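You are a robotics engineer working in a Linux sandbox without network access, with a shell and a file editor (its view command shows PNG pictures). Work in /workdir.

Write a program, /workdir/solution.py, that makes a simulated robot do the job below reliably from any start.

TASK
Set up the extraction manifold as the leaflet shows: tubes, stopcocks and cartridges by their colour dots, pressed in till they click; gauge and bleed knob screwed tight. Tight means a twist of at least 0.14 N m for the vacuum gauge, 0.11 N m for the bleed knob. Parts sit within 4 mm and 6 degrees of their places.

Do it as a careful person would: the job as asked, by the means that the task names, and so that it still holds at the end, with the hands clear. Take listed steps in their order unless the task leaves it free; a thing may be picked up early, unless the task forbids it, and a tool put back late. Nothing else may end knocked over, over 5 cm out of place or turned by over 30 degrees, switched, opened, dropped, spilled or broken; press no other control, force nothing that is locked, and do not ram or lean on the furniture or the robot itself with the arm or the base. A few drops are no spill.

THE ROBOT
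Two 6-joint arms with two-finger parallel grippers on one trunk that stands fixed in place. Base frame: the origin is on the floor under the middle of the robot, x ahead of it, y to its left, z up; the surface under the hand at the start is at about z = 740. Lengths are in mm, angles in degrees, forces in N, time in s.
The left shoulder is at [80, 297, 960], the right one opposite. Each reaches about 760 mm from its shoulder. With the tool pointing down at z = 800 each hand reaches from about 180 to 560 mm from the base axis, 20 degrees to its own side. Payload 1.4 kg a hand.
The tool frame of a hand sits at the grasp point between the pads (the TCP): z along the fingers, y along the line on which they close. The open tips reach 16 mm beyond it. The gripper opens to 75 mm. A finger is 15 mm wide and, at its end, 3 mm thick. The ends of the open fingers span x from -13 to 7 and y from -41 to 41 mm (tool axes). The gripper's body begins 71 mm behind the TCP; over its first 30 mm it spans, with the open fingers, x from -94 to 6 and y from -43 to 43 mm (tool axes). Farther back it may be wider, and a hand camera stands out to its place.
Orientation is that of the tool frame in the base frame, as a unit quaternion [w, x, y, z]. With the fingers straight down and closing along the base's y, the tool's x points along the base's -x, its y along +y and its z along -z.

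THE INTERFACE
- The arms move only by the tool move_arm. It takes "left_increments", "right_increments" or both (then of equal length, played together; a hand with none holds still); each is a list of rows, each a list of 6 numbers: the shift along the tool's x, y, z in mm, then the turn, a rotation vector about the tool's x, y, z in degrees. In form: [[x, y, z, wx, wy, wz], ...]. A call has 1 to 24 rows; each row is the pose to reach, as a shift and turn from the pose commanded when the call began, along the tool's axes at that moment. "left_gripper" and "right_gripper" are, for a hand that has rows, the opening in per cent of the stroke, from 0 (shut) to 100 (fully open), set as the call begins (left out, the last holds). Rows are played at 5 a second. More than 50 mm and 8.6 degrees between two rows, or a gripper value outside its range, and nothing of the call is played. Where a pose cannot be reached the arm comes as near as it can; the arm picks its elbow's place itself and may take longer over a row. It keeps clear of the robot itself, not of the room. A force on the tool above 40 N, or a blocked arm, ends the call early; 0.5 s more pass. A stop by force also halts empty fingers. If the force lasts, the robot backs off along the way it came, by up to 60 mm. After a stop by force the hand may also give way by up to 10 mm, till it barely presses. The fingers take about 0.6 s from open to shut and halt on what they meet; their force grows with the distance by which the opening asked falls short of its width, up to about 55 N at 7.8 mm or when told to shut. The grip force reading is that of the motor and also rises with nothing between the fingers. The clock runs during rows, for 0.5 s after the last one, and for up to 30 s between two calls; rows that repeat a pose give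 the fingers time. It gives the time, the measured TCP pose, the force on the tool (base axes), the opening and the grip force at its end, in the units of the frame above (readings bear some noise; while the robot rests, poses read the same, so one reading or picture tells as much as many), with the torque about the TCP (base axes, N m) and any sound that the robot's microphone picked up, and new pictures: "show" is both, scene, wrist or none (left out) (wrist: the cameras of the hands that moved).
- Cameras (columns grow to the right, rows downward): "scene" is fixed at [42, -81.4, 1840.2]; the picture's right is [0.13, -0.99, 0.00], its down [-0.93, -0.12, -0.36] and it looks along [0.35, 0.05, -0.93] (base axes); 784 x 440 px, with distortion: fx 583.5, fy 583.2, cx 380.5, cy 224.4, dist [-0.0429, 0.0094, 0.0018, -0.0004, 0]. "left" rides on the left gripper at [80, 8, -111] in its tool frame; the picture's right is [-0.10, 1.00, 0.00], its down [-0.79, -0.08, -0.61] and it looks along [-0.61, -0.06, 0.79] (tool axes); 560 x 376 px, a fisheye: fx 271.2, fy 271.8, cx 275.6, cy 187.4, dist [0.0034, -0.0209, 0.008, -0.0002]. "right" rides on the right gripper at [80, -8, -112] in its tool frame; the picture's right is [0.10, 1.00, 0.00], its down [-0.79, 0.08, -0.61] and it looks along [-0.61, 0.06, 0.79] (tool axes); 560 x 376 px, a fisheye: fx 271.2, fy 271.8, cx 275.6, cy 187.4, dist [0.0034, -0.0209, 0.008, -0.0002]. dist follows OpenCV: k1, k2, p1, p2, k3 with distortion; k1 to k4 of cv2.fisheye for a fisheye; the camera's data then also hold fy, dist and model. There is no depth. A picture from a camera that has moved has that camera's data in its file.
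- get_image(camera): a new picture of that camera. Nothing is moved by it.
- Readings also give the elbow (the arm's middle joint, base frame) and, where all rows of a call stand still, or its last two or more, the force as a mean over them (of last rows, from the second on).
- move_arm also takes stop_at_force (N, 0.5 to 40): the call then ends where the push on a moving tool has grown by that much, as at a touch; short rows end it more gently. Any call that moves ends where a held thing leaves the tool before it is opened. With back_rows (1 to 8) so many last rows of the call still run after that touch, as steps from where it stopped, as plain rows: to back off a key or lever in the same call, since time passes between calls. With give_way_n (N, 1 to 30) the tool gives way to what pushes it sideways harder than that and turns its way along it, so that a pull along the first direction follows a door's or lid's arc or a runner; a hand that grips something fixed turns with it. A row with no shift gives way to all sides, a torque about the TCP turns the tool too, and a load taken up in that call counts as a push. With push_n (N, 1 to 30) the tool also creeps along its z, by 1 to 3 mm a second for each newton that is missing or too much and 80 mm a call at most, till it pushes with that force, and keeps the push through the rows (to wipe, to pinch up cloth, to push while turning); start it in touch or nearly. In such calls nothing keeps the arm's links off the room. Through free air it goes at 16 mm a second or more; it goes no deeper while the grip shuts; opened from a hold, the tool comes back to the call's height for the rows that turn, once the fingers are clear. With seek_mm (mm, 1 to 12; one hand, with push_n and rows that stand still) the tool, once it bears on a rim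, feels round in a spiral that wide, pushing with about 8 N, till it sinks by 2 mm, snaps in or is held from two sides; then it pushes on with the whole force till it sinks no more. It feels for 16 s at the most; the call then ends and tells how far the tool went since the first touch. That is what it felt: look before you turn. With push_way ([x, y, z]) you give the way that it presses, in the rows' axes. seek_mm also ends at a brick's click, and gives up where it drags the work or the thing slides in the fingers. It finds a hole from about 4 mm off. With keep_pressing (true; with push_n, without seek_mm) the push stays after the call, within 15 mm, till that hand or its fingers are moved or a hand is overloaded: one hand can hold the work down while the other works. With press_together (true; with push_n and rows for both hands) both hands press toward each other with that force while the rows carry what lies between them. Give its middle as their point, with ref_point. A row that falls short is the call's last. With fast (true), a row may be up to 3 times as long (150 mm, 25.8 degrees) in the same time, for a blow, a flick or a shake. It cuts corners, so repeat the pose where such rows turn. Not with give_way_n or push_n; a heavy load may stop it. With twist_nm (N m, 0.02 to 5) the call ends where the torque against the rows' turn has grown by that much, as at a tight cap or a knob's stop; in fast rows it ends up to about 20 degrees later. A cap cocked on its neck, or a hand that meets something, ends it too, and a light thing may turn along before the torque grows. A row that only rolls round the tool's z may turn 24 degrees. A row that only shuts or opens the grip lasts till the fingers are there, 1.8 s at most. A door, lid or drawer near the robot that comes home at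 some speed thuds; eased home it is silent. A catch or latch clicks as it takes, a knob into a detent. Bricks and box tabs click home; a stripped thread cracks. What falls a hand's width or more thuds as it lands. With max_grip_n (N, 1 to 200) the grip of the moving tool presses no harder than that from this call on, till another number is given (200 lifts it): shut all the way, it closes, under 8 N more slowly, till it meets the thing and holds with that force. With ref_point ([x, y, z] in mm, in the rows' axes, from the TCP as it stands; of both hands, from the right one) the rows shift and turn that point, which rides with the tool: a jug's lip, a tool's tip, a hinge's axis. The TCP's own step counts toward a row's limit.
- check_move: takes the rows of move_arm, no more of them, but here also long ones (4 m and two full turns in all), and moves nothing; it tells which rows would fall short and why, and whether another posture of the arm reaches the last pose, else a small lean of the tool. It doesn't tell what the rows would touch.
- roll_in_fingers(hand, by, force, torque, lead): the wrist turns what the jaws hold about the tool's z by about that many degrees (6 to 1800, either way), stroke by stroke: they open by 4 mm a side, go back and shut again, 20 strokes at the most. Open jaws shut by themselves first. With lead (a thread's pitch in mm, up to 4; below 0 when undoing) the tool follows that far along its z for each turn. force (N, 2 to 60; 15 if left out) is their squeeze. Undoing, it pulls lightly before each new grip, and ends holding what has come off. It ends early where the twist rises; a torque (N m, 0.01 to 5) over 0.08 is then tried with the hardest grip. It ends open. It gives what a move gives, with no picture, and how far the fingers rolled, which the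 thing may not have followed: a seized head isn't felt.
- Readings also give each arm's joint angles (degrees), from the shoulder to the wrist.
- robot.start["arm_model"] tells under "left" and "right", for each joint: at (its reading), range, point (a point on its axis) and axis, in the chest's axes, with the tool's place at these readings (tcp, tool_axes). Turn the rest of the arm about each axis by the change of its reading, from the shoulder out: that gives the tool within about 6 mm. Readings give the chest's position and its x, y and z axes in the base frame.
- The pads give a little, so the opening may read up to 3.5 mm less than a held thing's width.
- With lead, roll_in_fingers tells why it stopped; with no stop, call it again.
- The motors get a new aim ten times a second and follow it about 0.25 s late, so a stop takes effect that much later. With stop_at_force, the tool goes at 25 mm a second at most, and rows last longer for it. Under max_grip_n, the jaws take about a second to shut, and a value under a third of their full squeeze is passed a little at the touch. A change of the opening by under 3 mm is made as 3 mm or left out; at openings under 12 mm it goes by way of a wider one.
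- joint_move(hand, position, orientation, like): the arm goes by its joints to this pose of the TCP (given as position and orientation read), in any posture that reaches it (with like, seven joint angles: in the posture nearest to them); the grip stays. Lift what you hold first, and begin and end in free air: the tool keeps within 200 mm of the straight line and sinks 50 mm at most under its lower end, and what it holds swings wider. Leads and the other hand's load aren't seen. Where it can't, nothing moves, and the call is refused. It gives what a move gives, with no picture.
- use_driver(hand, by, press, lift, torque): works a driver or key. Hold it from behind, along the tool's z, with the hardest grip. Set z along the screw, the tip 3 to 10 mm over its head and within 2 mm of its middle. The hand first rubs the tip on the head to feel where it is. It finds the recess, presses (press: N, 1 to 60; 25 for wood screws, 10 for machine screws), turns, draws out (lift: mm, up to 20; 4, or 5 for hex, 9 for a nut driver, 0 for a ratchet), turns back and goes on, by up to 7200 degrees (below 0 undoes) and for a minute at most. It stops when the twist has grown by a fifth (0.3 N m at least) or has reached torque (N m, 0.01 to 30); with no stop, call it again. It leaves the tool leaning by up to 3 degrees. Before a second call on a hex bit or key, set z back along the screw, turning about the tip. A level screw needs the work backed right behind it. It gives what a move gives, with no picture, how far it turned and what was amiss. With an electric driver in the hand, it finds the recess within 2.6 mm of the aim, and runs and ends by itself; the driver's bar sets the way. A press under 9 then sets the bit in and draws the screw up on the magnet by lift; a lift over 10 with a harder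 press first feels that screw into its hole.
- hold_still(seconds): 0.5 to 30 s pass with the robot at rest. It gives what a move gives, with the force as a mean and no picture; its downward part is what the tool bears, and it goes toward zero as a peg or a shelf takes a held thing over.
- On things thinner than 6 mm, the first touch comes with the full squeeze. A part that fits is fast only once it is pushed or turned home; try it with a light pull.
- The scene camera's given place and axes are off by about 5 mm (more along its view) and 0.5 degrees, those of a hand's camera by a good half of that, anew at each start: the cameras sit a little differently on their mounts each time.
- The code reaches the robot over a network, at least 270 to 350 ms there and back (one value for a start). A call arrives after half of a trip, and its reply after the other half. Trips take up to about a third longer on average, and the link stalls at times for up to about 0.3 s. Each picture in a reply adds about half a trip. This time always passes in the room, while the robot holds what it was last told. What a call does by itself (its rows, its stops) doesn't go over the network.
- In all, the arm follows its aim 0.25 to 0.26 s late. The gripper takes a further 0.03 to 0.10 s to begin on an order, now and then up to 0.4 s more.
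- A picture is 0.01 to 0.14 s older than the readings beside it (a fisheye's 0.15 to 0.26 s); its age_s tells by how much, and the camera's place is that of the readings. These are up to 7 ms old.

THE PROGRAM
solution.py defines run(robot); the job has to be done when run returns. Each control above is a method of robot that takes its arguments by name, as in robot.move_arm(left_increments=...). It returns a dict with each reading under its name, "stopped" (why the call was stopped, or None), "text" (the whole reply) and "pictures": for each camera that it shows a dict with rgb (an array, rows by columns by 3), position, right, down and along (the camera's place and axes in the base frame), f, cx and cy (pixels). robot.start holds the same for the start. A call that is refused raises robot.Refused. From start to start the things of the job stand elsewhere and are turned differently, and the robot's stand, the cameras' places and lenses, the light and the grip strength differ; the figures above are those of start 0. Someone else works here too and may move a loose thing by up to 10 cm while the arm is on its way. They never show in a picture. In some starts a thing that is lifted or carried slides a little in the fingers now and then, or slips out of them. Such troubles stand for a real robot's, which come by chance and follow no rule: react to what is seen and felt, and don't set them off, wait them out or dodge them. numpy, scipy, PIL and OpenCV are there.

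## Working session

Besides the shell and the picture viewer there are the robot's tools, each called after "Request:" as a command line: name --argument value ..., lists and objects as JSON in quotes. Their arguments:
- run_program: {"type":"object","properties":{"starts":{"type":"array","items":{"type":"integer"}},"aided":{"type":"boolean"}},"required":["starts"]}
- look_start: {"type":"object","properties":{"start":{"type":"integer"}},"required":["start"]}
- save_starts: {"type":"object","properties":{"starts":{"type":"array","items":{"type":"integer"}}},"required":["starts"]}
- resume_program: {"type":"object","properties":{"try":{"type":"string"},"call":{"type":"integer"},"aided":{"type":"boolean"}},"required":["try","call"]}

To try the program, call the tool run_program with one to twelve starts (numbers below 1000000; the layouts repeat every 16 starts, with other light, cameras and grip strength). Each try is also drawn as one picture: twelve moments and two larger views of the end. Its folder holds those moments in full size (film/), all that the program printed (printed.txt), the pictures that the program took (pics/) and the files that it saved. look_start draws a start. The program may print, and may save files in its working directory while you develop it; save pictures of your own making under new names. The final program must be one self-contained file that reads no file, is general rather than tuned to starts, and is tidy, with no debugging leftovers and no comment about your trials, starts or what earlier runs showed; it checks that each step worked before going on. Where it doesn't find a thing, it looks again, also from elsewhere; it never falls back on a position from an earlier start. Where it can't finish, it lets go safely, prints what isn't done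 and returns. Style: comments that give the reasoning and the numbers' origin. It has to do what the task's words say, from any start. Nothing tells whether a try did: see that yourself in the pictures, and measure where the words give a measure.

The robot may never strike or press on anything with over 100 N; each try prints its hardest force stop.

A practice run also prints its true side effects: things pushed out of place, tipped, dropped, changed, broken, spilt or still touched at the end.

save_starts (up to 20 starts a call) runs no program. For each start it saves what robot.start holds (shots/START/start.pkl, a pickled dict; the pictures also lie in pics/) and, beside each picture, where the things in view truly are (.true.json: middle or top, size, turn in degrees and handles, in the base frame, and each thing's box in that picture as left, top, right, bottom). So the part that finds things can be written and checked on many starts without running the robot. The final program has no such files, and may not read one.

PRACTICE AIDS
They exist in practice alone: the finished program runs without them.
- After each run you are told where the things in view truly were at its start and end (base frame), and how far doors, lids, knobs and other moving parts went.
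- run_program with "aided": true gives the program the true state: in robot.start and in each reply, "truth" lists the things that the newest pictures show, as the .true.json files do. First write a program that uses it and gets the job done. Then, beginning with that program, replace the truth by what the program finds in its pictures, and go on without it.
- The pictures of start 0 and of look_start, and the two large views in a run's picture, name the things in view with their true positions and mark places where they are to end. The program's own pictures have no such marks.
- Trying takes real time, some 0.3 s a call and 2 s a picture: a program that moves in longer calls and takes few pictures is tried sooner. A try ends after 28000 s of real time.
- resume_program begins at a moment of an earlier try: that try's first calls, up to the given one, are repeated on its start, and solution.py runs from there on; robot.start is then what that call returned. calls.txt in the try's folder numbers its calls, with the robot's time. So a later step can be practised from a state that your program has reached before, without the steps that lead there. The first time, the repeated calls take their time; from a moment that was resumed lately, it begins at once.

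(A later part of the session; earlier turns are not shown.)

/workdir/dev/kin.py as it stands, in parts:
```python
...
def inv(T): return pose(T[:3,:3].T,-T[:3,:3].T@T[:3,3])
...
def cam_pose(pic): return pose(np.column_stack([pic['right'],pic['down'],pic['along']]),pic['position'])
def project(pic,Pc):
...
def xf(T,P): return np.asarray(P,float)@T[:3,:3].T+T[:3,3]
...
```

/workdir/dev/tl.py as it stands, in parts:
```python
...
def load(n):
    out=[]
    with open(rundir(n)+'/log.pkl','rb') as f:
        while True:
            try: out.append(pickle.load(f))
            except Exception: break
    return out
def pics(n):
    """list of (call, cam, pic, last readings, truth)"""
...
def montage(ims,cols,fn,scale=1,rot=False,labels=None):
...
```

Request:
run_program --starts '[0,2,3,4,5,6,7,8]'

```text
start 0: the program ran to its end; ended at 29 s after 28 calls; force stops 0; side effects: none; picture: runs/005_start0/film.png
truly, at the start (base frame, mm): manifold rack middle [443.0, -416.0, 794.0], turned -66.0 degrees; manifold lid middle [598.0, -369.0, 761.0], turned -98.0 degrees; red collection tube middle [439.0, 209.0, 794.0], turned -87.0 degrees; yellow collection tube middle [444.0, 126.0, 794.0], turned -87.0 degrees; green collection tube middle [434.0, 293.0, 794.0], turned -87.0 degrees; blue collection tube middle [441.0, 167.0, 794.0], turned -87.0 degrees; purple collection tube middle [436.0, 251.0, 794.0], turned -87.0 degrees; red stopcock middle [342.0, 162.0, 779.0], turned -87.0 degrees; red extraction cartridge middle [388.0, 248.0, 781.0], turned -87.0 degrees; yellow stopcock middle [335.0, 287.0, 779.0], turned -87.0 degrees; yellow extraction cartridge middle [393.0, 165.0, 781.0], turned -87.0 degrees; green stopcock middle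 [345.0, 120.0, 779.0], turned -87.0 degrees; green extraction cartridge middle [391.0, 206.0, 781.0], turned -87.0 degrees; blue stopcock middle [337.0, 245.0, 779.0], turned -87.0 degrees; blue extraction cartridge middle [396.0, 123.0, 781.0], turned -87.0 degrees; purple stopcock middle [340.0, 203.0, 779.0], turned -87.0 degrees
truly, at the end (base frame, mm): manifold rack middle [443.0, -416.0, 794.0], turned -66.0 degrees; manifold lid middle [598.0, -369.0, 761.0], turned -98.0 degrees; red collection tube middle [439.0, 209.0, 794.0], turned -87.0 degrees; yellow collection tube middle [444.0, 126.0, 794.0], turned -87.0 degrees; green collection tube middle [434.0, 293.0, 794.0], turned -87.0 degrees; blue collection tube middle [441.0, 167.0, 794.0], turned -87.0 degrees; purple collection tube middle [436.0, 251.0, 794.0], turned -87.0 degrees; red stopcock middle [342.0, 162.0, 779.0], turned -87.0 degrees; red extraction cartridge middle [388.0, 248.0, 781.0], turned -87.0 degrees; yellow stopcock middle [335.0, 287.0, 779.0], turned -87.0 degrees; yellow extraction cartridge middle [393.0, 165.0, 781.0], turned -87.0 degrees; green stopcock middle [345.0, 120.0, 779.0], turned -87.0 degrees; green extraction cartridge middle [391.0, 206.0, 781.0], turned -87.0 degrees; blue stopcock middle [337.0, 245.0, 779.0], turned -87.0 degrees; blue extraction cartridge middle [396.0, 123.0, 781.0], turned -87.0 degrees; purple stopcock middle [340.0, 203.0, 779.0], turned -87.0 degrees

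start 2: the program ran to its end; ended at 28 s after 28 calls; force stops 0; side effects: none; picture: runs/005_start2/film.png
truly, at the start (base frame, mm): manifold rack middle [392.0, -434.0, 794.0], turned -84.0 degrees; manifold lid middle [640.0, -442.0, 761.0], turned 157.0 degrees; red collection tube middle [532.0, 219.0, 794.0], turned -70.0 degrees; yellow collection tube middle [561.0, 140.0, 794.0], turned -70.0 degrees; green collection tube middle [504.0, 298.0, 794.0], turned -70.0 degrees; blue collection tube middle [547.0, 180.0, 794.0], turned -70.0 degrees; purple collection tube middle [518.0, 259.0, 794.0], turned -70.0 degrees; red stopcock middle [453.0, 146.0, 779.0], turned -70.0 degrees; red extraction cartridge middle [473.0, 242.0, 781.0], turned -70.0 degrees; yellow stopcock middle [411.0, 264.0, 779.0], turned -70.0 degrees; yellow extraction cartridge middle [502.0, 163.0, 781.0], turned -70.0 degrees; green stopcock middle [468.0, 106.0, 779.0], turned -70.0 degrees; green extraction cartridge middle [487.0, 203.0, 781.0], turned -70.0 degrees; blue stopcock middle [425.0, 225.0, 779.0], turned -70.0 degrees; blue extraction cartridge middle [516.0, 124.0, 781.0], turned -70.0 degrees; purple stopcock middle [439.0, 185.0, 779.0], turned -70.0 degrees
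truly, at the end (base frame, mm): manifold rack middle [392.0, -434.0, 794.0], turned -84.0 degrees; manifold lid middle [640.0, -442.0, 761.0], turned 157.0 degrees; red collection tube middle [532.0, 219.0, 794.0], turned -70.0 degrees; yellow collection tube middle [561.0, 140.0, 794.0], turned -70.0 degrees; green collection tube middle [504.0, 298.0, 794.0], turned -70.0 degrees; blue collection tube middle [547.0, 180.0, 794.0], turned -70.0 degrees; purple collection tube middle [518.0, 259.0, 794.0], turned -70.0 degrees; red stopcock middle [453.0, 146.0, 779.0], turned -70.0 degrees; red extraction cartridge middle [473.0, 242.0, 781.0], turned -70.0 degrees; yellow stopcock middle [411.0, 264.0, 779.0], turned -70.0 degrees; yellow extraction cartridge middle [502.0, 163.0, 781.0], turned -70.0 degrees; green stopcock middle [468.0, 106.0, 779.0], turned -70.0 degrees; green extraction cartridge middle [487.0, 203.0, 781.0], turned -70.0 degrees; blue stopcock middle [425.0, 225.0, 779.0], turned -70.0 degrees; blue extraction cartridge middle [516.0, 124.0, 781.0], turned -70.0 degrees; purple stopcock middle [439.0, 185.0, 779.0], turned -70.0 degrees

start 3: the program ran to its end; ended at 29 s after 28 calls; force stops 0; side effects: none; picture: runs/005_start3/film.png
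truly, at the start (base frame, mm): manifold rack middle [409.0, -432.0, 794.0], turned 2.0 degrees; manifold lid middle [599.0, -384.0, 761.0], turned -95.0 degrees; red collection tube middle [586.0, 179.0, 794.0], turned -107.0 degrees; yellow collection tube middle [562.0, 99.0, 794.0], turned -107.0 degrees; green collection tube middle [611.0, 259.0, 794.0], turned -107.0 degrees; blue collection tube middle [574.0, 139.0, 794.0], turned -107.0 degrees; purple collection tube middle [599.0, 219.0, 794.0], turned -107.0 degrees; red stopcock middle [479.0, 168.0, 779.0], turned -107.0 degrees; red extraction cartridge middle [553.0, 233.0, 781.0], turned -107.0 degrees; yellow stopcock middle [516.0, 288.0, 779.0], turned -107.0 degrees; yellow extraction cartridge middle [528.0, 153.0, 781.0], turned -107.0 degrees; green stopcock middle [467.0, 128.0, 779.0], turned -107.0 degrees; green extraction cartridge middle [540.0, 193.0, 781.0], turned -107.0 degrees; blue stopcock middle [504.0, 248.0, 779.0], turned -107.0 degrees; blue extraction cartridge middle [516.0, 113.0, 781.0], turned -107.0 degrees; purple stopcock middle [491.0, 208.0, 779.0], turned -107.0 degrees
truly, at the end (base frame, mm): manifold rack middle [409.0, -432.0, 794.0], turned 2.0 degrees; manifold lid middle [599.0, -384.0, 761.0], turned -95.0 degrees; red collection tube middle [586.0, 179.0, 794.0], turned -107.0 degrees; yellow collection tube middle [562.0, 99.0, 794.0], turned -107.0 degrees; green collection tube middle [611.0, 259.0, 794.0], turned -107.0 degrees; blue collection tube middle [574.0, 139.0, 794.0], turned -107.0 degrees; purple collection tube middle [599.0, 219.0, 794.0], turned -107.0 degrees; red stopcock middle [479.0, 168.0, 779.0], turned -107.0 degrees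; red extraction cartridge middle [553.0, 233.0, 781.0], turned -107.0 degrees; yellow stopcock middle [516.0, 288.0, 779.0], turned -107.0 degrees; yellow extraction cartridge middle [528.0, 153.0, 781.0], turned -107.0 degrees; green stopcock middle [467.0, 128.0, 779.0], turned -107.0 degrees; green extraction cartridge middle [540.0, 193.0, 781.0], turned -107.0 degrees; blue stopcock middle [504.0, 248.0, 779.0], turned -107.0 degrees; blue extraction cartridge middle [516.0, 113.0, 781.0], turned -107.0 degrees; purple stopcock middle [491.0, 208.0, 779.0], turned -107.0 degrees

start 4: the program ran to its end; ended at 29 s after 28 calls; force stops 0; side effects: none; picture: runs/005_start4/film.png
truly, at the start (base frame, mm): manifold rack middle [405.0, -302.0, 794.0], turned -91.0 degrees; manifold lid middle [579.0, -323.0, 761.0], turned 62.0 degrees; red collection tube middle [465.0, 335.0, 794.0], turned -81.0 degrees; yellow collection tube middle [478.0, 252.0, 794.0], turned -81.0 degrees; green collection tube middle [452.0, 418.0, 794.0], turned -81.0 degrees; blue collection tube middle [471.0, 294.0, 794.0], turned -81.0 degrees; purple collection tube middle [458.0, 377.0, 794.0], turned -81.0 degrees; red stopcock middle [373.0, 278.0, 779.0], turned -81.0 degrees; red extraction cartridge middle [411.0, 369.0, 781.0], turned -81.0 degrees; yellow stopcock middle [354.0, 403.0, 779.0], turned -81.0 degrees; yellow extraction cartridge middle [424.0, 286.0, 781.0], turned -81.0 degrees; green stopcock middle [380.0, 237.0, 779.0], turned -81.0 degrees; green extraction cartridge middle [417.0, 328.0, 781.0], turned -81.0 degrees; blue stopcock middle [360.0, 361.0, 779.0], turned -81.0 degrees; blue extraction cartridge middle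 [430.0, 245.0, 781.0], turned -81.0 degrees; purple stopcock middle [367.0, 320.0, 779.0], turned -81.0 degrees
truly, at the end (base frame, mm): manifold rack middle [405.0, -302.0, 794.0], turned -91.0 degrees; manifold lid middle [579.0, -323.0, 761.0], turned 62.0 degrees; red collection tube middle [465.0, 335.0, 794.0], turned -81.0 degrees; yellow collection tube middle [478.0, 252.0, 794.0], turned -81.0 degrees; green collection tube middle [452.0, 418.0, 794.0], turned -81.0 degrees; blue collection tube middle [471.0, 294.0, 794.0], turned -81.0 degrees; purple collection tube middle [458.0, 377.0, 794.0], turned -81.0 degrees; red stopcock middle [373.0, 278.0, 779.0], turned -81.0 degrees; red extraction cartridge middle [411.0, 369.0, 781.0], turned -81.0 degrees; yellow stopcock middle [354.0, 403.0, 779.0], turned -81.0 degrees; yellow extraction cartridge middle [424.0, 286.0, 781.0], turned -81.0 degrees; green stopcock middle [380.0, 237.0, 779.0], turned -81.0 degrees; green extraction cartridge middle [417.0, 328.0, 781.0], turned -81.0 degrees; blue stopcock middle [360.0, 361.0, 779.0], turned -81.0 degrees; blue extraction cartridge middle [430.0, 245.0, 781.0], turned -81.0 degrees; purple stopcock middle [367.0, 320.0, 779.0], turned -81.0 degrees

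start 5: the program ran to its end; ended at 31 s after 28 calls; force stops 0; side effects: none; picture: runs/005_start5/film.png
truly, at the start (base frame, mm): manifold rack middle [279.0, -475.0, 794.0], turned -33.0 degrees; manifold lid middle [500.0, -504.0, 761.0], turned -112.0 degrees; red collection tube middle [539.0, 254.0, 794.0], turned -70.0 degrees; yellow collection tube middle [568.0, 175.0, 794.0], turned -70.0 degrees; green collection tube middle [511.0, 333.0, 794.0], turned -70.0 degrees; blue collection tube middle [554.0, 215.0, 794.0], turned -70.0 degrees; purple collection tube middle [525.0, 294.0, 794.0], turned -70.0 degrees; red stopcock middle [460.0, 181.0, 779.0], turned -70.0 degrees; red extraction cartridge middle [480.0, 277.0, 781.0], turned -70.0 degrees; yellow stopcock middle [417.0, 299.0, 779.0], turned -70.0 degrees; yellow extraction cartridge middle [509.0, 198.0, 781.0], turned -70.0 degrees; green stopcock middle [475.0, 141.0, 779.0], turned -70.0 degrees; green extraction cartridge middle [494.0, 238.0, 781.0], turned -70.0 degrees; blue stopcock middle [432.0, 260.0, 779.0], turned -70.0 degrees; blue extraction cartridge middle [523.0, 5.0, 749.0], turned 172.0 degrees; purple stopcock middle [446.0, 220.0, 779.0], turned -70.0 degrees
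truly, at the end (base frame, mm): manifold rack middle [279.0, -475.0, 794.0], turned -33.0 degrees; manifold lid middle [500.0, -504.0, 761.0], turned -112.0 degrees; red collection tube middle [539.0, 254.0, 794.0], turned -70.0 degrees; yellow collection tube middle [568.0, 175.0, 794.0], turned -70.0 degrees; green collection tube middle [511.0, 333.0, 794.0], turned -70.0 degrees; blue collection tube middle [554.0, 215.0, 794.0], turned -70.0 degrees; purple collection tube middle [525.0, 294.0, 794.0], turned -70.0 degrees; red stopcock middle [460.0, 181.0, 779.0], turned -70.0 degrees; red extraction cartridge middle [480.0, 277.0, 781.0], turned -70.0 degrees; yellow stopcock middle [417.0, 299.0, 779.0], turned -70.0 degrees; yellow extraction cartridge middle [509.0, 198.0, 781.0], turned -70.0 degrees; green stopcock middle [475.0, 141.0, 779.0], turned -70.0 degrees; green extraction cartridge middle [494.0, 238.0, 781.0], turned -70.0 degrees; blue stopcock middle [432.0, 260.0, 779.0], turned -70.0 degrees; blue extraction cartridge middle [523.0, 5.0, 749.0], turned 172.0 degrees; purple stopcock middle [446.0, 220.0, 779.0], turned -70.0 degrees

start 6: the program ran to its end; ended at 29 s after 28 calls; force stops 0; side effects: none; picture: runs/005_start6/film.png
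truly, at the start (base frame, mm): manifold rack middle [433.0, -443.0, 794.0], turned -96.0 degrees; manifold lid middle [640.0, -530.0, 761.0], turned -144.0 degrees; red collection tube middle [506.0, 160.0, 794.0], turned -77.0 degrees; yellow collection tube middle [525.0, 78.0, 794.0], turned -77.0 degrees; green collection tube middle [487.0, 242.0, 794.0], turned -77.0 degrees; blue collection tube middle [516.0, 119.0, 794.0], turned -77.0 degrees; purple collection tube middle [497.0, 201.0, 794.0], turned -77.0 degrees; red stopcock middle [419.0, 97.0, 779.0], turned -77.0 degrees; red extraction cartridge middle [450.0, 190.0, 781.0], turned -77.0 degrees; yellow stopcock middle [391.0, 220.0, 779.0], turned -77.0 degrees; yellow extraction cartridge middle [469.0, 108.0, 781.0], turned -77.0 degrees; green stopcock middle [428.0, 56.0, 779.0], turned -77.0 degrees; green extraction cartridge middle [459.0, 149.0, 781.0], turned -77.0 degrees; blue stopcock middle [400.0, 179.0, 779.0], turned -77.0 degrees; blue extraction cartridge middle [478.0, 67.0, 781.0], turned -77.0 degrees; purple stopcock middle [409.0, 138.0, 779.0], turned -77.0 degrees
truly, at the end (base frame, mm): manifold rack middle [433.0, -443.0, 794.0], turned -96.0 degrees; manifold lid middle [640.0, -530.0, 761.0], turned -144.0 degrees; red collection tube middle [506.0, 160.0, 794.0], turned -77.0 degrees; yellow collection tube middle [525.0, 78.0, 794.0], turned -77.0 degrees; green collection tube middle [487.0, 242.0, 794.0], turned -77.0 degrees; blue collection tube middle [516.0, 119.0, 794.0], turned -77.0 degrees; purple collection tube middle [497.0, 201.0, 794.0], turned -77.0 degrees; red stopcock middle [419.0, 97.0, 779.0], turned -77.0 degrees; red extraction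 cartridge middle [450.0, 190.0, 781.0], turned -77.0 degrees; yellow stopcock middle [391.0, 220.0, 779.0], turned -77.0 degrees; yellow extraction cartridge middle [469.0, 108.0, 781.0], turned -77.0 degrees; green stopcock middle [428.0, 56.0, 779.0], turned -77.0 degrees; green extraction cartridge middle [459.0, 149.0, 781.0], turned -77.0 degrees; blue stopcock middle [400.0, 179.0, 779.0], turned -77.0 degrees; blue extraction cartridge middle [478.0, 67.0, 781.0], turned -77.0 degrees; purple stopcock middle [409.0, 138.0, 779.0], turned -77.0 degrees

start 7: the program ran to its end; ended at 28 s after 28 calls; force stops 0; side effects: none; picture: runs/005_start7/film.png
truly, at the start (base frame, mm): manifold rack middle [265.0, -474.0, 794.0], turned 167.0 degrees; manifold lid middle [463.0, -386.0, 761.0], turned -85.0 degrees; red collection tube middle [376.0, 185.0, 794.0], turned -117.0 degrees; yellow collection tube middle [338.0, 110.0, 794.0], turned -117.0 degrees; green collection tube middle [414.0, 260.0, 794.0], turned -117.0 degrees; blue collection tube middle [357.0, 147.0, 794.0], turned -117.0 degrees; purple collection tube middle [395.0, 222.0, 794.0], turned -117.0 degrees; red stopcock middle [268.0, 192.0, 779.0], turned -117.0 degrees; red extraction cartridge middle [352.0, 244.0, 781.0], turned -117.0 degrees; yellow stopcock middle [325.0, 305.0, 779.0], turned -117.0 degrees; yellow extraction cartridge middle [314.0, 169.0, 781.0], turned -117.0 degrees; green stopcock middle [250.0, 155.0, 779.0], turned -117.0 degrees; green extraction cartridge middle [333.0, 206.0, 781.0], turned -117.0 degrees; blue stopcock middle [306.0, 267.0, 779.0], turned -117.0 degrees; blue extraction cartridge middle [295.0, 131.0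, 781.0], turned -117.0 degrees; purple stopcock middle [287.0, 230.0, 779.0], turned -117.0 degrees
truly, at the end (base frame, mm): manifold rack middle [265.0, -474.0, 794.0], turned 167.0 degrees; manifold lid middle [463.0, -386.0, 761.0], turned -85.0 degrees; red collection tube middle [376.0, 185.0, 794.0], turned -117.0 degrees; yellow collection tube middle [338.0, 110.0, 794.0], turned -117.0 degrees; green collection tube middle [414.0, 260.0, 794.0], turned -117.0 degrees; blue collection tube middle [357.0, 147.0, 794.0], turned -117.0 degrees; purple collection tube middle [395.0, 222.0, 794.0], turned -117.0 degrees; red stopcock middle [268.0, 192.0, 779.0], turned -117.0 degrees; red extraction cartridge middle [352.0, 244.0, 781.0], turned -117.0 degrees; yellow stopcock middle [325.0, 305.0, 779.0], turned -117.0 degrees; yellow extraction cartridge middle [314.0, 169.0, 781.0], turned -117.0 degrees; green stopcock middle [250.0, 155.0, 779.0], turned -117.0 degrees; green extraction cartridge middle [333.0, 206.0, 781.0], turned -117.0 degrees; blue stopcock middle [306.0, 267.0, 779.0], turned -117.0 degrees; blue extraction cartridge middle [295.0, 131.0, 781.0], turned -117.0 degrees; purple stopcock middle [287.0, 230.0, 779.0], turned -117.0 degrees

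start 8: the program ran to its end; ended at 29 s after 28 calls; force stops 0; side effects: none; picture: runs/005_start8/film.png
truly, at the start (base frame, mm): manifold rack middle [543.0, -366.0, 794.0], turned 174.0 degrees; manifold lid middle [561.0, -587.0, 761.0], turned 163.0 degrees; red collection tube middle [562.0, 151.0, 794.0], turned -90.0 degrees; yellow collection tube middle [562.0, 67.0, 794.0], turned -90.0 degrees; green collection tube middle [563.0, 235.0, 794.0], turned -90.0 degrees; blue collection tube middle [562.0, 109.0, 794.0], turned -90.0 degrees; purple collection tube middle [563.0, 193.0, 794.0], turned -90.0 degrees; red stopcock middle [463.0, 110.0, 779.0], turned -90.0 degrees; red extraction cartridge middle [515.0, 194.0, 781.0], turned -90.0 degrees; yellow stopcock middle [464.0, 236.0, 779.0], turned -90.0 degrees; yellow extraction cartridge middle [514.0, 110.0, 781.0], turned -90.0 degrees; green stopcock middle [462.0, 68.0, 779.0], turned -90.0 degrees; green extraction cartridge middle [514.0, 152.0, 781.0], turned -90.0 degrees; blue stopcock middle [463.0, 194.0, 779.0], turned -90.0 degrees; blue extraction cartridge middle [514.0, 68.0, 781.0], turned -90.0 degrees; purple stopcock middle [463.0, 152.0, 779.0], turned -90.0 degrees
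truly, at the end (base frame, mm): manifold rack middle [543.0, -366.0, 794.0], turned 174.0 degrees; manifold lid middle [561.0, -587.0, 761.0], turned 163.0 degrees; red collection tube middle [562.0, 151.0, 794.0], turned -90.0 degrees; yellow collection tube middle [562.0, 67.0, 794.0], turned -90.0 degrees; green collection tube middle [563.0, 235.0, 794.0], turned -90.0 degrees; blue collection tube middle [562.0, 109.0, 794.0], turned -90.0 degrees; purple collection tube middle [563.0, 193.0, 794.0], turned -90.0 degrees; red stopcock middle [463.0, 110.0, 779.0], turned -90.0 degrees; red extraction cartridge middle [515.0, 194.0, 781.0], turned -90.0 degrees; yellow stopcock middle [464.0, 236.0, 779.0], turned -90.0 degrees; yellow extraction cartridge middle [514.0, 110.0, 781.0], turned -90.0 degrees; green stopcock middle [462.0, 68.0, 779.0], turned -90.0 degrees; green extraction cartridge middle [514.0, 152.0, 781.0], turned -90.0 degrees; blue stopcock middle [463.0, 194.0, 779.0], turned -90.0 degrees; blue extraction cartridge middle [514.0, 68.0, 781.0], turned -90.0 degrees; purple stopcock middle [463.0, 152.0, 779.0], turned -90.0 degrees
```

Request:
run_program --starts '[9,10,11,12,13,14,15,1]'

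```text
start 9: the program ran to its end; ended at 30 s after 28 calls; force stops 0; side effects: none; picture: runs/006_start9/film.png
truly, at the start (base frame, mm): manifold rack middle [408.0, -457.0, 794.0], turned -163.0 degrees; manifold lid middle [651.0, -383.0, 761.0], turned -93.0 degrees; red collection tube middle [428.0, 171.0, 794.0], turned -94.0 degrees; yellow collection tube middle [422.0, 87.0, 794.0], turned -94.0 degrees; green collection tube middle [435.0, 255.0, 794.0], turned -94.0 degrees; blue collection tube middle [425.0, 129.0, 794.0], turned -94.0 degrees; purple collection tube middle [432.0, 213.0, 794.0], turned -94.0 degrees; red stopcock middle [326.0, 137.0, 779.0], turned -94.0 degrees; red extraction cartridge middle [384.0, 217.0, 781.0], turned -94.0 degrees; yellow stopcock middle [336.0, 262.0, 779.0], turned -94.0 degrees; yellow extraction cartridge middle [377.0, 133.0, 781.0], turned -94.0 degrees; green stopcock middle [323.0, 95.0, 779.0], turned -94.0 degrees; green extraction cartridge middle [381.0, 175.0, 781.0], turned -94.0 degrees; blue stopcock middle [333.0, 220.0, 779.0], turned -94.0 degrees; blue extraction cartridge middle [374.0, 91.0, 781.0], turned -94.0 degrees; purple stopcock middle [329.0, 178.0, 779.0], turned -94.0 degrees
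truly, at the end (base frame, mm): manifold rack middle [408.0, -457.0, 794.0], turned -163.0 degrees; manifold lid middle [651.0, -383.0, 761.0], turned -93.0 degrees; red collection tube middle [428.0, 171.0, 794.0], turned -94.0 degrees; yellow collection tube middle [422.0, 87.0, 794.0], turned -94.0 degrees; green collection tube middle [435.0, 255.0, 794.0], turned -94.0 degrees; blue collection tube middle [425.0, 129.0, 794.0], turned -94.0 degrees; purple collection tube middle [432.0, 213.0, 794.0], turned -94.0 degrees; red stopcock middle [326.0, 137.0, 779.0], turned -94.0 degrees; red extraction cartridge middle [384.0, 217.0, 781.0], turned -94.0 degrees; yellow stopcock middle [336.0, 262.0, 779.0], turned -94.0 degrees; yellow extraction cartridge middle [377.0, 133.0, 781.0], turned -94.0 degrees; green stopcock middle [323.0, 95.0, 779.0], turned -94.0 degrees; green extraction cartridge middle [381.0, 175.0, 781.0], turned -94.0 degrees; blue stopcock middle [333.0, 220.0, 779.0], turned -94.0 degrees; blue extraction cartridge middle [374.0, 91.0, 781.0], turned -94.0 degrees; purple stopcock middle [329.0, 178.0, 779.0], turned -94.0 degrees

start 10: the program ran to its end; ended at 28 s after 28 calls; force stops 0; side effects: none; picture: runs/006_start10/film.png
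truly, at the start (base frame, mm): manifold rack middle [459.0, -393.0, 794.0], turned -92.0 degrees; manifold lid middle [595.0, -300.0, 761.0], turned -109.0 degrees; red collection tube middle [520.0, 315.0, 794.0], turned -84.0 degrees; yellow collection tube middle [529.0, 231.0, 794.0], turned -84.0 degrees; green collection tube middle [512.0, 398.0, 794.0], turned -84.0 degrees; blue collection tube middle [525.0, 273.0, 794.0], turned -84.0 degrees; purple collection tube middle [516.0, 356.0, 794.0], turned -84.0 degrees; red stopcock middle [426.0, 263.0, 779.0], turned -84.0 degrees; red extraction cartridge middle [468.0, 351.0, 781.0], turned -84.0 degrees; yellow stopcock middle [413.0, 388.0, 779.0], turned -84.0 degrees; yellow extraction cartridge middle [477.0, 268.0, 781.0], turned -84.0 degrees; green stopcock middle [430.0, 221.0, 779.0], turned -84.0 degrees; green extraction cartridge middle [473.0, 310.0, 781.0], turned -84.0 degrees; blue stopcock middle [417.0, 346.0, 779.0], turned -84.0 degrees; blue extraction cartridge middle [608.0, 150.0, 749.0], turned 21.0 degrees; purple stopcock middle [422.0, 304.0, 779.0], turned -84.0 degrees
truly, at the end (base frame, mm): manifold rack middle [459.0, -393.0, 794.0], turned -92.0 degrees; manifold lid middle [595.0, -300.0, 761.0], turned -109.0 degrees; red collection tube middle [520.0, 315.0, 794.0], turned -84.0 degrees; yellow collection tube middle [529.0, 231.0, 794.0], turned -84.0 degrees; green collection tube middle [512.0, 398.0, 794.0], turned -84.0 degrees; blue collection tube middle [525.0, 273.0, 794.0], turned -84.0 degrees; purple collection tube middle [516.0, 356.0, 794.0], turned -84.0 degrees; red stopcock middle [426.0, 263.0, 779.0], turned -84.0 degrees; red extraction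 cartridge middle [468.0, 351.0, 781.0], turned -84.0 degrees; yellow stopcock middle [413.0, 388.0, 779.0], turned -84.0 degrees; yellow extraction cartridge middle [477.0, 268.0, 781.0], turned -84.0 degrees; green stopcock middle [430.0, 221.0, 779.0], turned -84.0 degrees; green extraction cartridge middle [473.0, 310.0, 781.0], turned -84.0 degrees; blue stopcock middle [417.0, 346.0, 779.0], turned -84.0 degrees; blue extraction cartridge middle [608.0, 150.0, 749.0], turned 21.0 degrees; purple stopcock middle [422.0, 304.0, 779.0], turned -84.0 degrees

start 11: the program ran to its end; ended at 28 s after 28 calls; force stops 0; side effects: none; picture: runs/006_start11/film.png
truly, at the start (base frame, mm): manifold rack middle [574.0, -339.0, 794.0], turned -90.0 degrees; manifold lid middle [704.0, -312.0, 761.0], turned 100.0 degrees; red collection tube middle [547.0, 266.0, 794.0], turned -96.0 degrees; yellow collection tube middle [538.0, 182.0, 794.0], turned -96.0 degrees; green collection tube middle [557.0, 349.0, 794.0], turned -96.0 degrees; blue collection tube middle [543.0, 224.0, 794.0], turned -96.0 degrees; purple collection tube middle [552.0, 307.0, 794.0], turned -96.0 degrees; red stopcock middle [444.0, 235.0, 779.0], turned -96.0 degrees; red extraction cartridge middle [504.0, 313.0, 781.0], turned -96.0 degrees; yellow stopcock middle [458.0, 360.0, 779.0], turned -96.0 degrees; yellow extraction cartridge middle [495.0, 229.0, 781.0], turned -96.0 degrees; green stopcock middle [439.0, 193.0, 779.0], turned -96.0 degrees; green extraction cartridge middle [500.0, 271.0, 781.0], turned -96.0 degrees; blue stopcock middle [453.0, 318.0, 779.0], turned -96.0 degrees; blue extraction cartridge middle [490.0, 187.0, 781.0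], turned -96.0 degrees; purple stopcock middle [449.0, 277.0, 779.0], turned -96.0 degrees
truly, at the end (base frame, mm): manifold rack middle [574.0, -339.0, 794.0], turned -90.0 degrees; manifold lid middle [704.0, -312.0, 761.0], turned 100.0 degrees; red collection tube middle [547.0, 266.0, 794.0], turned -96.0 degrees; yellow collection tube middle [538.0, 182.0, 794.0], turned -96.0 degrees; green collection tube middle [557.0, 349.0, 794.0], turned -96.0 degrees; blue collection tube middle [543.0, 224.0, 794.0], turned -96.0 degrees; purple collection tube middle [552.0, 307.0, 794.0], turned -96.0 degrees; red stopcock middle [444.0, 235.0, 779.0], turned -96.0 degrees; red extraction cartridge middle [504.0, 313.0, 781.0], turned -96.0 degrees; yellow stopcock middle [458.0, 360.0, 779.0], turned -96.0 degrees; yellow extraction cartridge middle [495.0, 229.0, 781.0], turned -96.0 degrees; green stopcock middle [439.0, 193.0, 779.0], turned -96.0 degrees; green extraction cartridge middle [500.0, 271.0, 781.0], turned -96.0 degrees; blue stopcock middle [453.0, 318.0, 779.0], turned -96.0 degrees; blue extraction cartridge middle [490.0, 187.0, 781.0], turned -96.0 degrees; purple stopcock middle [449.0, 277.0, 779.0], turned -96.0 degrees

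start 12: the program ran to its end; ended at 27 s after 28 calls; force stops 0; side effects: none; picture: runs/006_start12/film.png
truly, at the start (base frame, mm): manifold rack middle [441.0, -376.0, 794.0], turned -81.0 degrees; manifold lid middle [606.0, -191.0, 761.0], turned 98.0 degrees; red collection tube middle [522.0, 210.0, 794.0], turned -64.0 degrees; yellow collection tube middle [559.0, 135.0, 794.0], turned -64.0 degrees; green collection tube middle [484.0, 285.0, 794.0], turned -64.0 degrees; blue collection tube middle [540.0, 172.0, 794.0], turned -64.0 degrees; purple collection tube middle [503.0, 248.0, 794.0], turned -64.0 degrees; red extraction cartridge middle [460.0, 226.0, 781.0], turned -64.0 degrees; yellow stopcock middle [395.0, 241.0, 779.0], turned -64.0 degrees; yellow extraction cartridge middle [497.0, 151.0, 781.0], turned -64.0 degrees; green stopcock middle [470.0, 91.0, 779.0], turned -64.0 degrees; green extraction cartridge middle [479.0, 189.0, 781.0], turned -64.0 degrees; blue stopcock middle [414.0, 203.0, 779.0], turned -64.0 degrees; blue extraction cartridge middle [516.0, 113.0, 781.0], turned -64.0 degrees; purple stopcock middle [433.0, 166.0, 779.0], turned -64.0 degrees; purple extraction cartridge middle [507.0, 399.0, 749.0], turned -6.0 degrees
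truly, at the end (base frame, mm): manifold rack middle [441.0, -376.0, 794.0], turned -81.0 degrees; manifold lid middle [606.0, -191.0, 761.0], turned 98.0 degrees; red collection tube middle [522.0, 210.0, 794.0], turned -64.0 degrees; yellow collection tube middle [559.0, 135.0, 794.0], turned -64.0 degrees; green collection tube middle [484.0, 285.0, 794.0], turned -64.0 degrees; blue collection tube middle [540.0, 172.0, 794.0], turned -64.0 degrees; purple collection tube middle [503.0, 248.0, 794.0], turned -64.0 degrees; red stopcock middle [452.0, 128.0, 779.0], turned -64.0 degrees; red extraction cartridge middle [460.0, 226.0, 781.0], turned -64.0 degrees; yellow stopcock middle [395.0, 241.0, 779.0], turned -64.0 degrees; yellow extraction cartridge middle [497.0, 151.0, 781.0], turned -64.0 degrees; green stopcock middle [470.0, 91.0, 779.0], turned -64.0 degrees; green extraction cartridge middle [479.0, 189.0, 781.0], turned -64.0 degrees; blue stopcock middle [414.0, 203.0, 779.0], turned -64.0 degrees; blue extraction cartridge middle [516.0, 113.0, 781.0], turned -64.0 degrees; purple stopcock middle [433.0, 166.0, 779.0], turned -64.0 degrees

start 13: the program ran to its end; ended at 28 s after 28 calls; force stops 0; side effects: none; picture: runs/006_start13/film.png
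truly, at the start (base frame, mm): manifold rack middle [407.0, -270.0, 794.0], turned -80.0 degrees; manifold lid middle [566.0, -225.0, 761.0], turned -110.0 degrees; red collection tube middle [461.0, 364.0, 794.0], turned -88.0 degrees; yellow collection tube middle [464.0, 280.0, 794.0], turned -88.0 degrees; green collection tube middle [457.0, 448.0, 794.0], turned -88.0 degrees; blue collection tube middle [462.0, 322.0, 794.0], turned -88.0 degrees; purple collection tube middle [459.0, 406.0, 794.0], turned -88.0 degrees; red stopcock middle [363.0, 318.0, 779.0], turned -88.0 degrees; red extraction cartridge middle [411.0, 404.0, 781.0], turned -88.0 degrees; yellow stopcock middle [358.0, 444.0, 779.0], turned -88.0 degrees; yellow extraction cartridge middle [414.0, 320.0, 781.0], turned -88.0 degrees; green stopcock middle [365.0, 276.0, 779.0], turned -88.0 degrees; green extraction cartridge middle [413.0, 362.0, 781.0], turned -88.0 degrees; blue stopcock middle [360.0, 402.0, 779.0], turned -88.0 degrees; blue extraction cartridge middle [416.0, 278.0, 781.0], turned -88.0 degrees; purple stopcock middle [361.0, 360.0, 779.0], turned -88.0 degrees
truly, at the end (base frame, mm): manifold rack middle [407.0, -270.0, 794.0], turned -80.0 degrees; manifold lid middle [566.0, -225.0, 761.0], turned -110.0 degrees; red collection tube middle [461.0, 364.0, 794.0], turned -88.0 degrees; yellow collection tube middle [464.0, 280.0, 794.0], turned -88.0 degrees; green collection tube middle [457.0, 448.0, 794.0], turned -88.0 degrees; blue collection tube middle [462.0, 322.0, 794.0], turned -88.0 degrees; purple collection tube middle [459.0, 406.0, 794.0], turned -88.0 degrees; red stopcock middle [363.0, 318.0, 779.0], turned -88.0 degrees; red extraction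 cartridge middle [411.0, 404.0, 781.0], turned -88.0 degrees; yellow stopcock middle [358.0, 444.0, 779.0], turned -88.0 degrees; yellow extraction cartridge middle [414.0, 320.0, 781.0], turned -88.0 degrees; green stopcock middle [365.0, 276.0, 779.0], turned -88.0 degrees; green extraction cartridge middle [413.0, 362.0, 781.0], turned -88.0 degrees; blue stopcock middle [360.0, 402.0, 779.0], turned -88.0 degrees; blue extraction cartridge middle [416.0, 278.0, 781.0], turned -88.0 degrees; purple stopcock middle [361.0, 360.0, 779.0], turned -88.0 degrees

start 14: the program ran to its end; ended at 28 s after 28 calls; force stops 0; side effects: none; picture: runs/006_start14/film.png
truly, at the start (base frame, mm): manifold rack middle [469.0, -501.0, 794.0], turned -71.0 degrees; manifold lid middle [687.0, -449.0, 761.0], turned 46.0 degrees; red collection tube middle [546.0, 224.0, 794.0], turned -88.0 degrees; yellow collection tube middle [549.0, 140.0, 794.0], turned -88.0 degrees; green collection tube middle [542.0, 308.0, 794.0], turned -88.0 degrees; blue collection tube middle [547.0, 182.0, 794.0], turned -88.0 degrees; purple collection tube middle [544.0, 266.0, 794.0], turned -88.0 degrees; red stopcock middle [448.0, 178.0, 779.0], turned -88.0 degrees; red extraction cartridge middle [496.0, 264.0, 781.0], turned -88.0 degrees; yellow stopcock middle [443.0, 304.0, 779.0], turned -88.0 degrees; yellow extraction cartridge middle [499.0, 180.0, 781.0], turned -88.0 degrees; green stopcock middle [450.0, 137.0, 779.0], turned -88.0 degrees; green extraction cartridge middle [498.0, 222.0, 781.0], turned -88.0 degrees; blue stopcock middle [445.0, 262.0, 779.0], turned -88.0 degrees; blue extraction cartridge middle [501.0, 139.0, 781.0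], turned -88.0 degrees; purple stopcock middle [446.0, 220.0, 779.0], turned -88.0 degrees
truly, at the end (base frame, mm): manifold rack middle [469.0, -501.0, 794.0], turned -71.0 degrees; manifold lid middle [687.0, -449.0, 761.0], turned 46.0 degrees; red collection tube middle [546.0, 224.0, 794.0], turned -88.0 degrees; yellow collection tube middle [549.0, 140.0, 794.0], turned -88.0 degrees; green collection tube middle [542.0, 308.0, 794.0], turned -88.0 degrees; blue collection tube middle [547.0, 182.0, 794.0], turned -88.0 degrees; purple collection tube middle [544.0, 266.0, 794.0], turned -88.0 degrees; red stopcock middle [448.0, 178.0, 779.0], turned -88.0 degrees; red extraction cartridge middle [496.0, 264.0, 781.0], turned -88.0 degrees; yellow stopcock middle [443.0, 304.0, 779.0], turned -88.0 degrees; yellow extraction cartridge middle [499.0, 180.0, 781.0], turned -88.0 degrees; green stopcock middle [450.0, 137.0, 779.0], turned -88.0 degrees; green extraction cartridge middle [498.0, 222.0, 781.0], turned -88.0 degrees; blue stopcock middle [445.0, 262.0, 779.0], turned -88.0 degrees; blue extraction cartridge middle [501.0, 139.0, 781.0], turned -88.0 degrees; purple stopcock middle [446.0, 220.0, 779.0], turned -88.0 degrees

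start 15: the program ran to its end; ended at 28 s after 28 calls; force stops 0; side effects: none; picture: runs/006_start15/film.png
truly, at the start (base frame, mm): manifold rack middle [344.0, -433.0, 794.0], turned 95.0 degrees; manifold lid middle [517.0, -518.0, 761.0], turned 87.0 degrees; red collection tube middle [335.0, 123.0, 794.0], turned -122.0 degrees; yellow collection tube middle [290.0, 52.0, 794.0], turned -122.0 degrees; green collection tube middle [379.0, 194.0, 794.0], turned -122.0 degrees; blue collection tube middle [312.0, 88.0, 794.0], turned -122.0 degrees; purple collection tube middle [357.0, 159.0, 794.0], turned -122.0 degrees; red stopcock middle [228.0, 141.0, 779.0], turned -122.0 degrees; red extraction cartridge middle [316.0, 184.0, 781.0], turned -122.0 degrees; yellow stopcock middle [295.0, 247.0, 779.0], turned -122.0 degrees; yellow extraction cartridge middle [272.0, 113.0, 781.0], turned -122.0 degrees; green stopcock middle [206.0, 105.0, 779.0], turned -122.0 degrees; green extraction cartridge middle [294.0, 149.0, 781.0], turned -122.0 degrees; blue stopcock middle [273.0, 212.0, 779.0], turned -122.0 degrees; blue extraction cartridge middle [249.0, 78.0, 781.0], turned -122.0 degrees; purple stopcock middle [251.0, 176.0, 779.0], turned -122.0 degrees
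truly, at the end (base frame, mm): manifold rack middle [344.0, -433.0, 794.0], turned 95.0 degrees; manifold lid middle [517.0, -518.0, 761.0], turned 87.0 degrees; red collection tube middle [335.0, 123.0, 794.0], turned -122.0 degrees; yellow collection tube middle [290.0, 52.0, 794.0], turned -122.0 degrees; green collection tube middle [379.0, 194.0, 794.0], turned -122.0 degrees; blue collection tube middle [312.0, 88.0, 794.0], turned -122.0 degrees; purple collection tube middle [357.0, 159.0, 794.0], turned -122.0 degrees; red stopcock middle [228.0, 141.0, 779.0], turned -122.0 degrees; red extraction cartridge middle [316.0, 184.0, 781.0], turned -122.0 degrees; yellow stopcock middle [295.0, 247.0, 779.0], turned -122.0 degrees; yellow extraction cartridge middle [272.0, 113.0, 781.0], turned -122.0 degrees; green stopcock middle [206.0, 105.0, 779.0], turned -122.0 degrees; green extraction cartridge middle [294.0, 149.0, 781.0], turned -122.0 degrees; blue stopcock middle [273.0, 212.0, 779.0], turned -122.0 degrees; blue extraction cartridge middle [249.0, 78.0, 781.0], turned -122.0 degrees; purple stopcock middle [251.0, 176.0, 779.0], turned -122.0 degrees

start 1: the program ran to its end; ended at 28 s after 28 calls; force stops 0; side effects: none; picture: runs/006_start1/film.png
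truly, at the start (base frame, mm): manifold rack middle [404.0, -276.0, 794.0], turned 4.0 degrees; manifold lid middle [564.0, -378.0, 761.0], turned -172.0 degrees; red collection tube middle [377.0, 203.0, 794.0], turned -95.0 degrees; yellow collection tube middle [369.0, 119.0, 794.0], turned -95.0 degrees; green collection tube middle [385.0, 286.0, 794.0], turned -95.0 degrees; blue collection tube middle [373.0, 161.0, 794.0], turned -95.0 degrees; purple collection tube middle [381.0, 245.0, 794.0], turned -95.0 degrees; red stopcock middle [275.0, 170.0, 779.0], turned -95.0 degrees; red extraction cartridge middle [334.0, 249.0, 781.0], turned -95.0 degrees; yellow stopcock middle [287.0, 296.0, 779.0], turned -95.0 degrees; yellow extraction cartridge middle [326.0, 166.0, 781.0], turned -95.0 degrees; green stopcock middle [271.0, 129.0, 779.0], turned -95.0 degrees; green extraction cartridge middle [330.0, 207.0, 781.0], turned -95.0 degrees; blue stopcock middle [283.0, 254.0, 779.0], turned -95.0 degrees; blue extraction cartridge middle [322.0, 124.0, 781.0], turned -95.0 degrees; purple stopcock middle [279.0, 212.0, 779.0], turned -95.0 degrees
truly, at the end (base frame, mm): manifold rack middle [404.0, -276.0, 794.0], turned 4.0 degrees; manifold lid middle [564.0, -378.0, 761.0], turned -172.0 degrees; red collection tube middle [377.0, 203.0, 794.0], turned -95.0 degrees; yellow collection tube middle [369.0, 119.0, 794.0], turned -95.0 degrees; green collection tube middle [385.0, 286.0, 794.0], turned -95.0 degrees; blue collection tube middle [373.0, 161.0, 794.0], turned -95.0 degrees; purple collection tube middle [381.0, 245.0, 794.0], turned -95.0 degrees; red stopcock middle [275.0, 170.0, 779.0], turned -95.0 degrees; red extraction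 cartridge middle [334.0, 249.0, 781.0], turned -95.0 degrees; yellow stopcock middle [287.0, 296.0, 779.0], turned -95.0 degrees; yellow extraction cartridge middle [326.0, 166.0, 781.0], turned -95.0 degrees; green stopcock middle [271.0, 129.0, 779.0], turned -95.0 degrees; green extraction cartridge middle [330.0, 207.0, 781.0], turned -95.0 degrees; blue stopcock middle [283.0, 254.0, 779.0], turned -95.0 degrees; blue extraction cartridge middle [322.0, 124.0, 781.0], turned -95.0 degrees; purple stopcock middle [279.0, 212.0, 779.0], turned -95.0 degrees
```

```bash
cd /workdir/dev
cat >> tl.py <<'E'
def rundir(n):
    if isinstance(n,str): return sorted(glob.glob(f'/workdir/runs/{n}'))[0]
    return sorted(glob.glob(f'/workdir/runs/{int(n):03d}_*'))[0]
def survey(s): return f'00[56]_start{s}'
def truth0(s):
    import json
    T={}
    for c in ['scene','left','right']:
        for t in json.load(open(f'/workdir/shots/{s}/pics/000_{c}.true.json'))['things']: T[t['name']]=t
    return T
E
python3 - <<'E'
from tl import *
ims=[]
for s in range(16):
    p=[p for p in pics(survey(s)) if p[1]=='scene'][-1][2]
    X,Y=np.meshgrid(np.arange(860,120,-2.5),np.arange(640,-760,-2.5),indexing='ij')
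    u=project(p,xf(inv(cam_pose(p)),np.dstack([X,Y,0*X+775]))).astype(np.float32)
    im=cv2.remap(p['rgb'],u[...,0],u[...,1],cv2.INTER_LINEAR)
    for x in range(200,900,100): cv2.putText(im,str(x),(0,int((860-x)/2.5)+4),0,.35,(255,255,0),1)
    for y in range(-600,700,200): cv2.putText(im,str(y),(int((640-y)/2.5)-10,292),0,.35,(255,255,0),1)
    for y in (-300,300): cv2.circle(im,(int((640-y)/2.5),320),int(500/2.5),(255,0,255),1)
    ims.append(im)
montage(ims,3,'a',1,False,list(range(16)))
E
```

```text
(no output)
```

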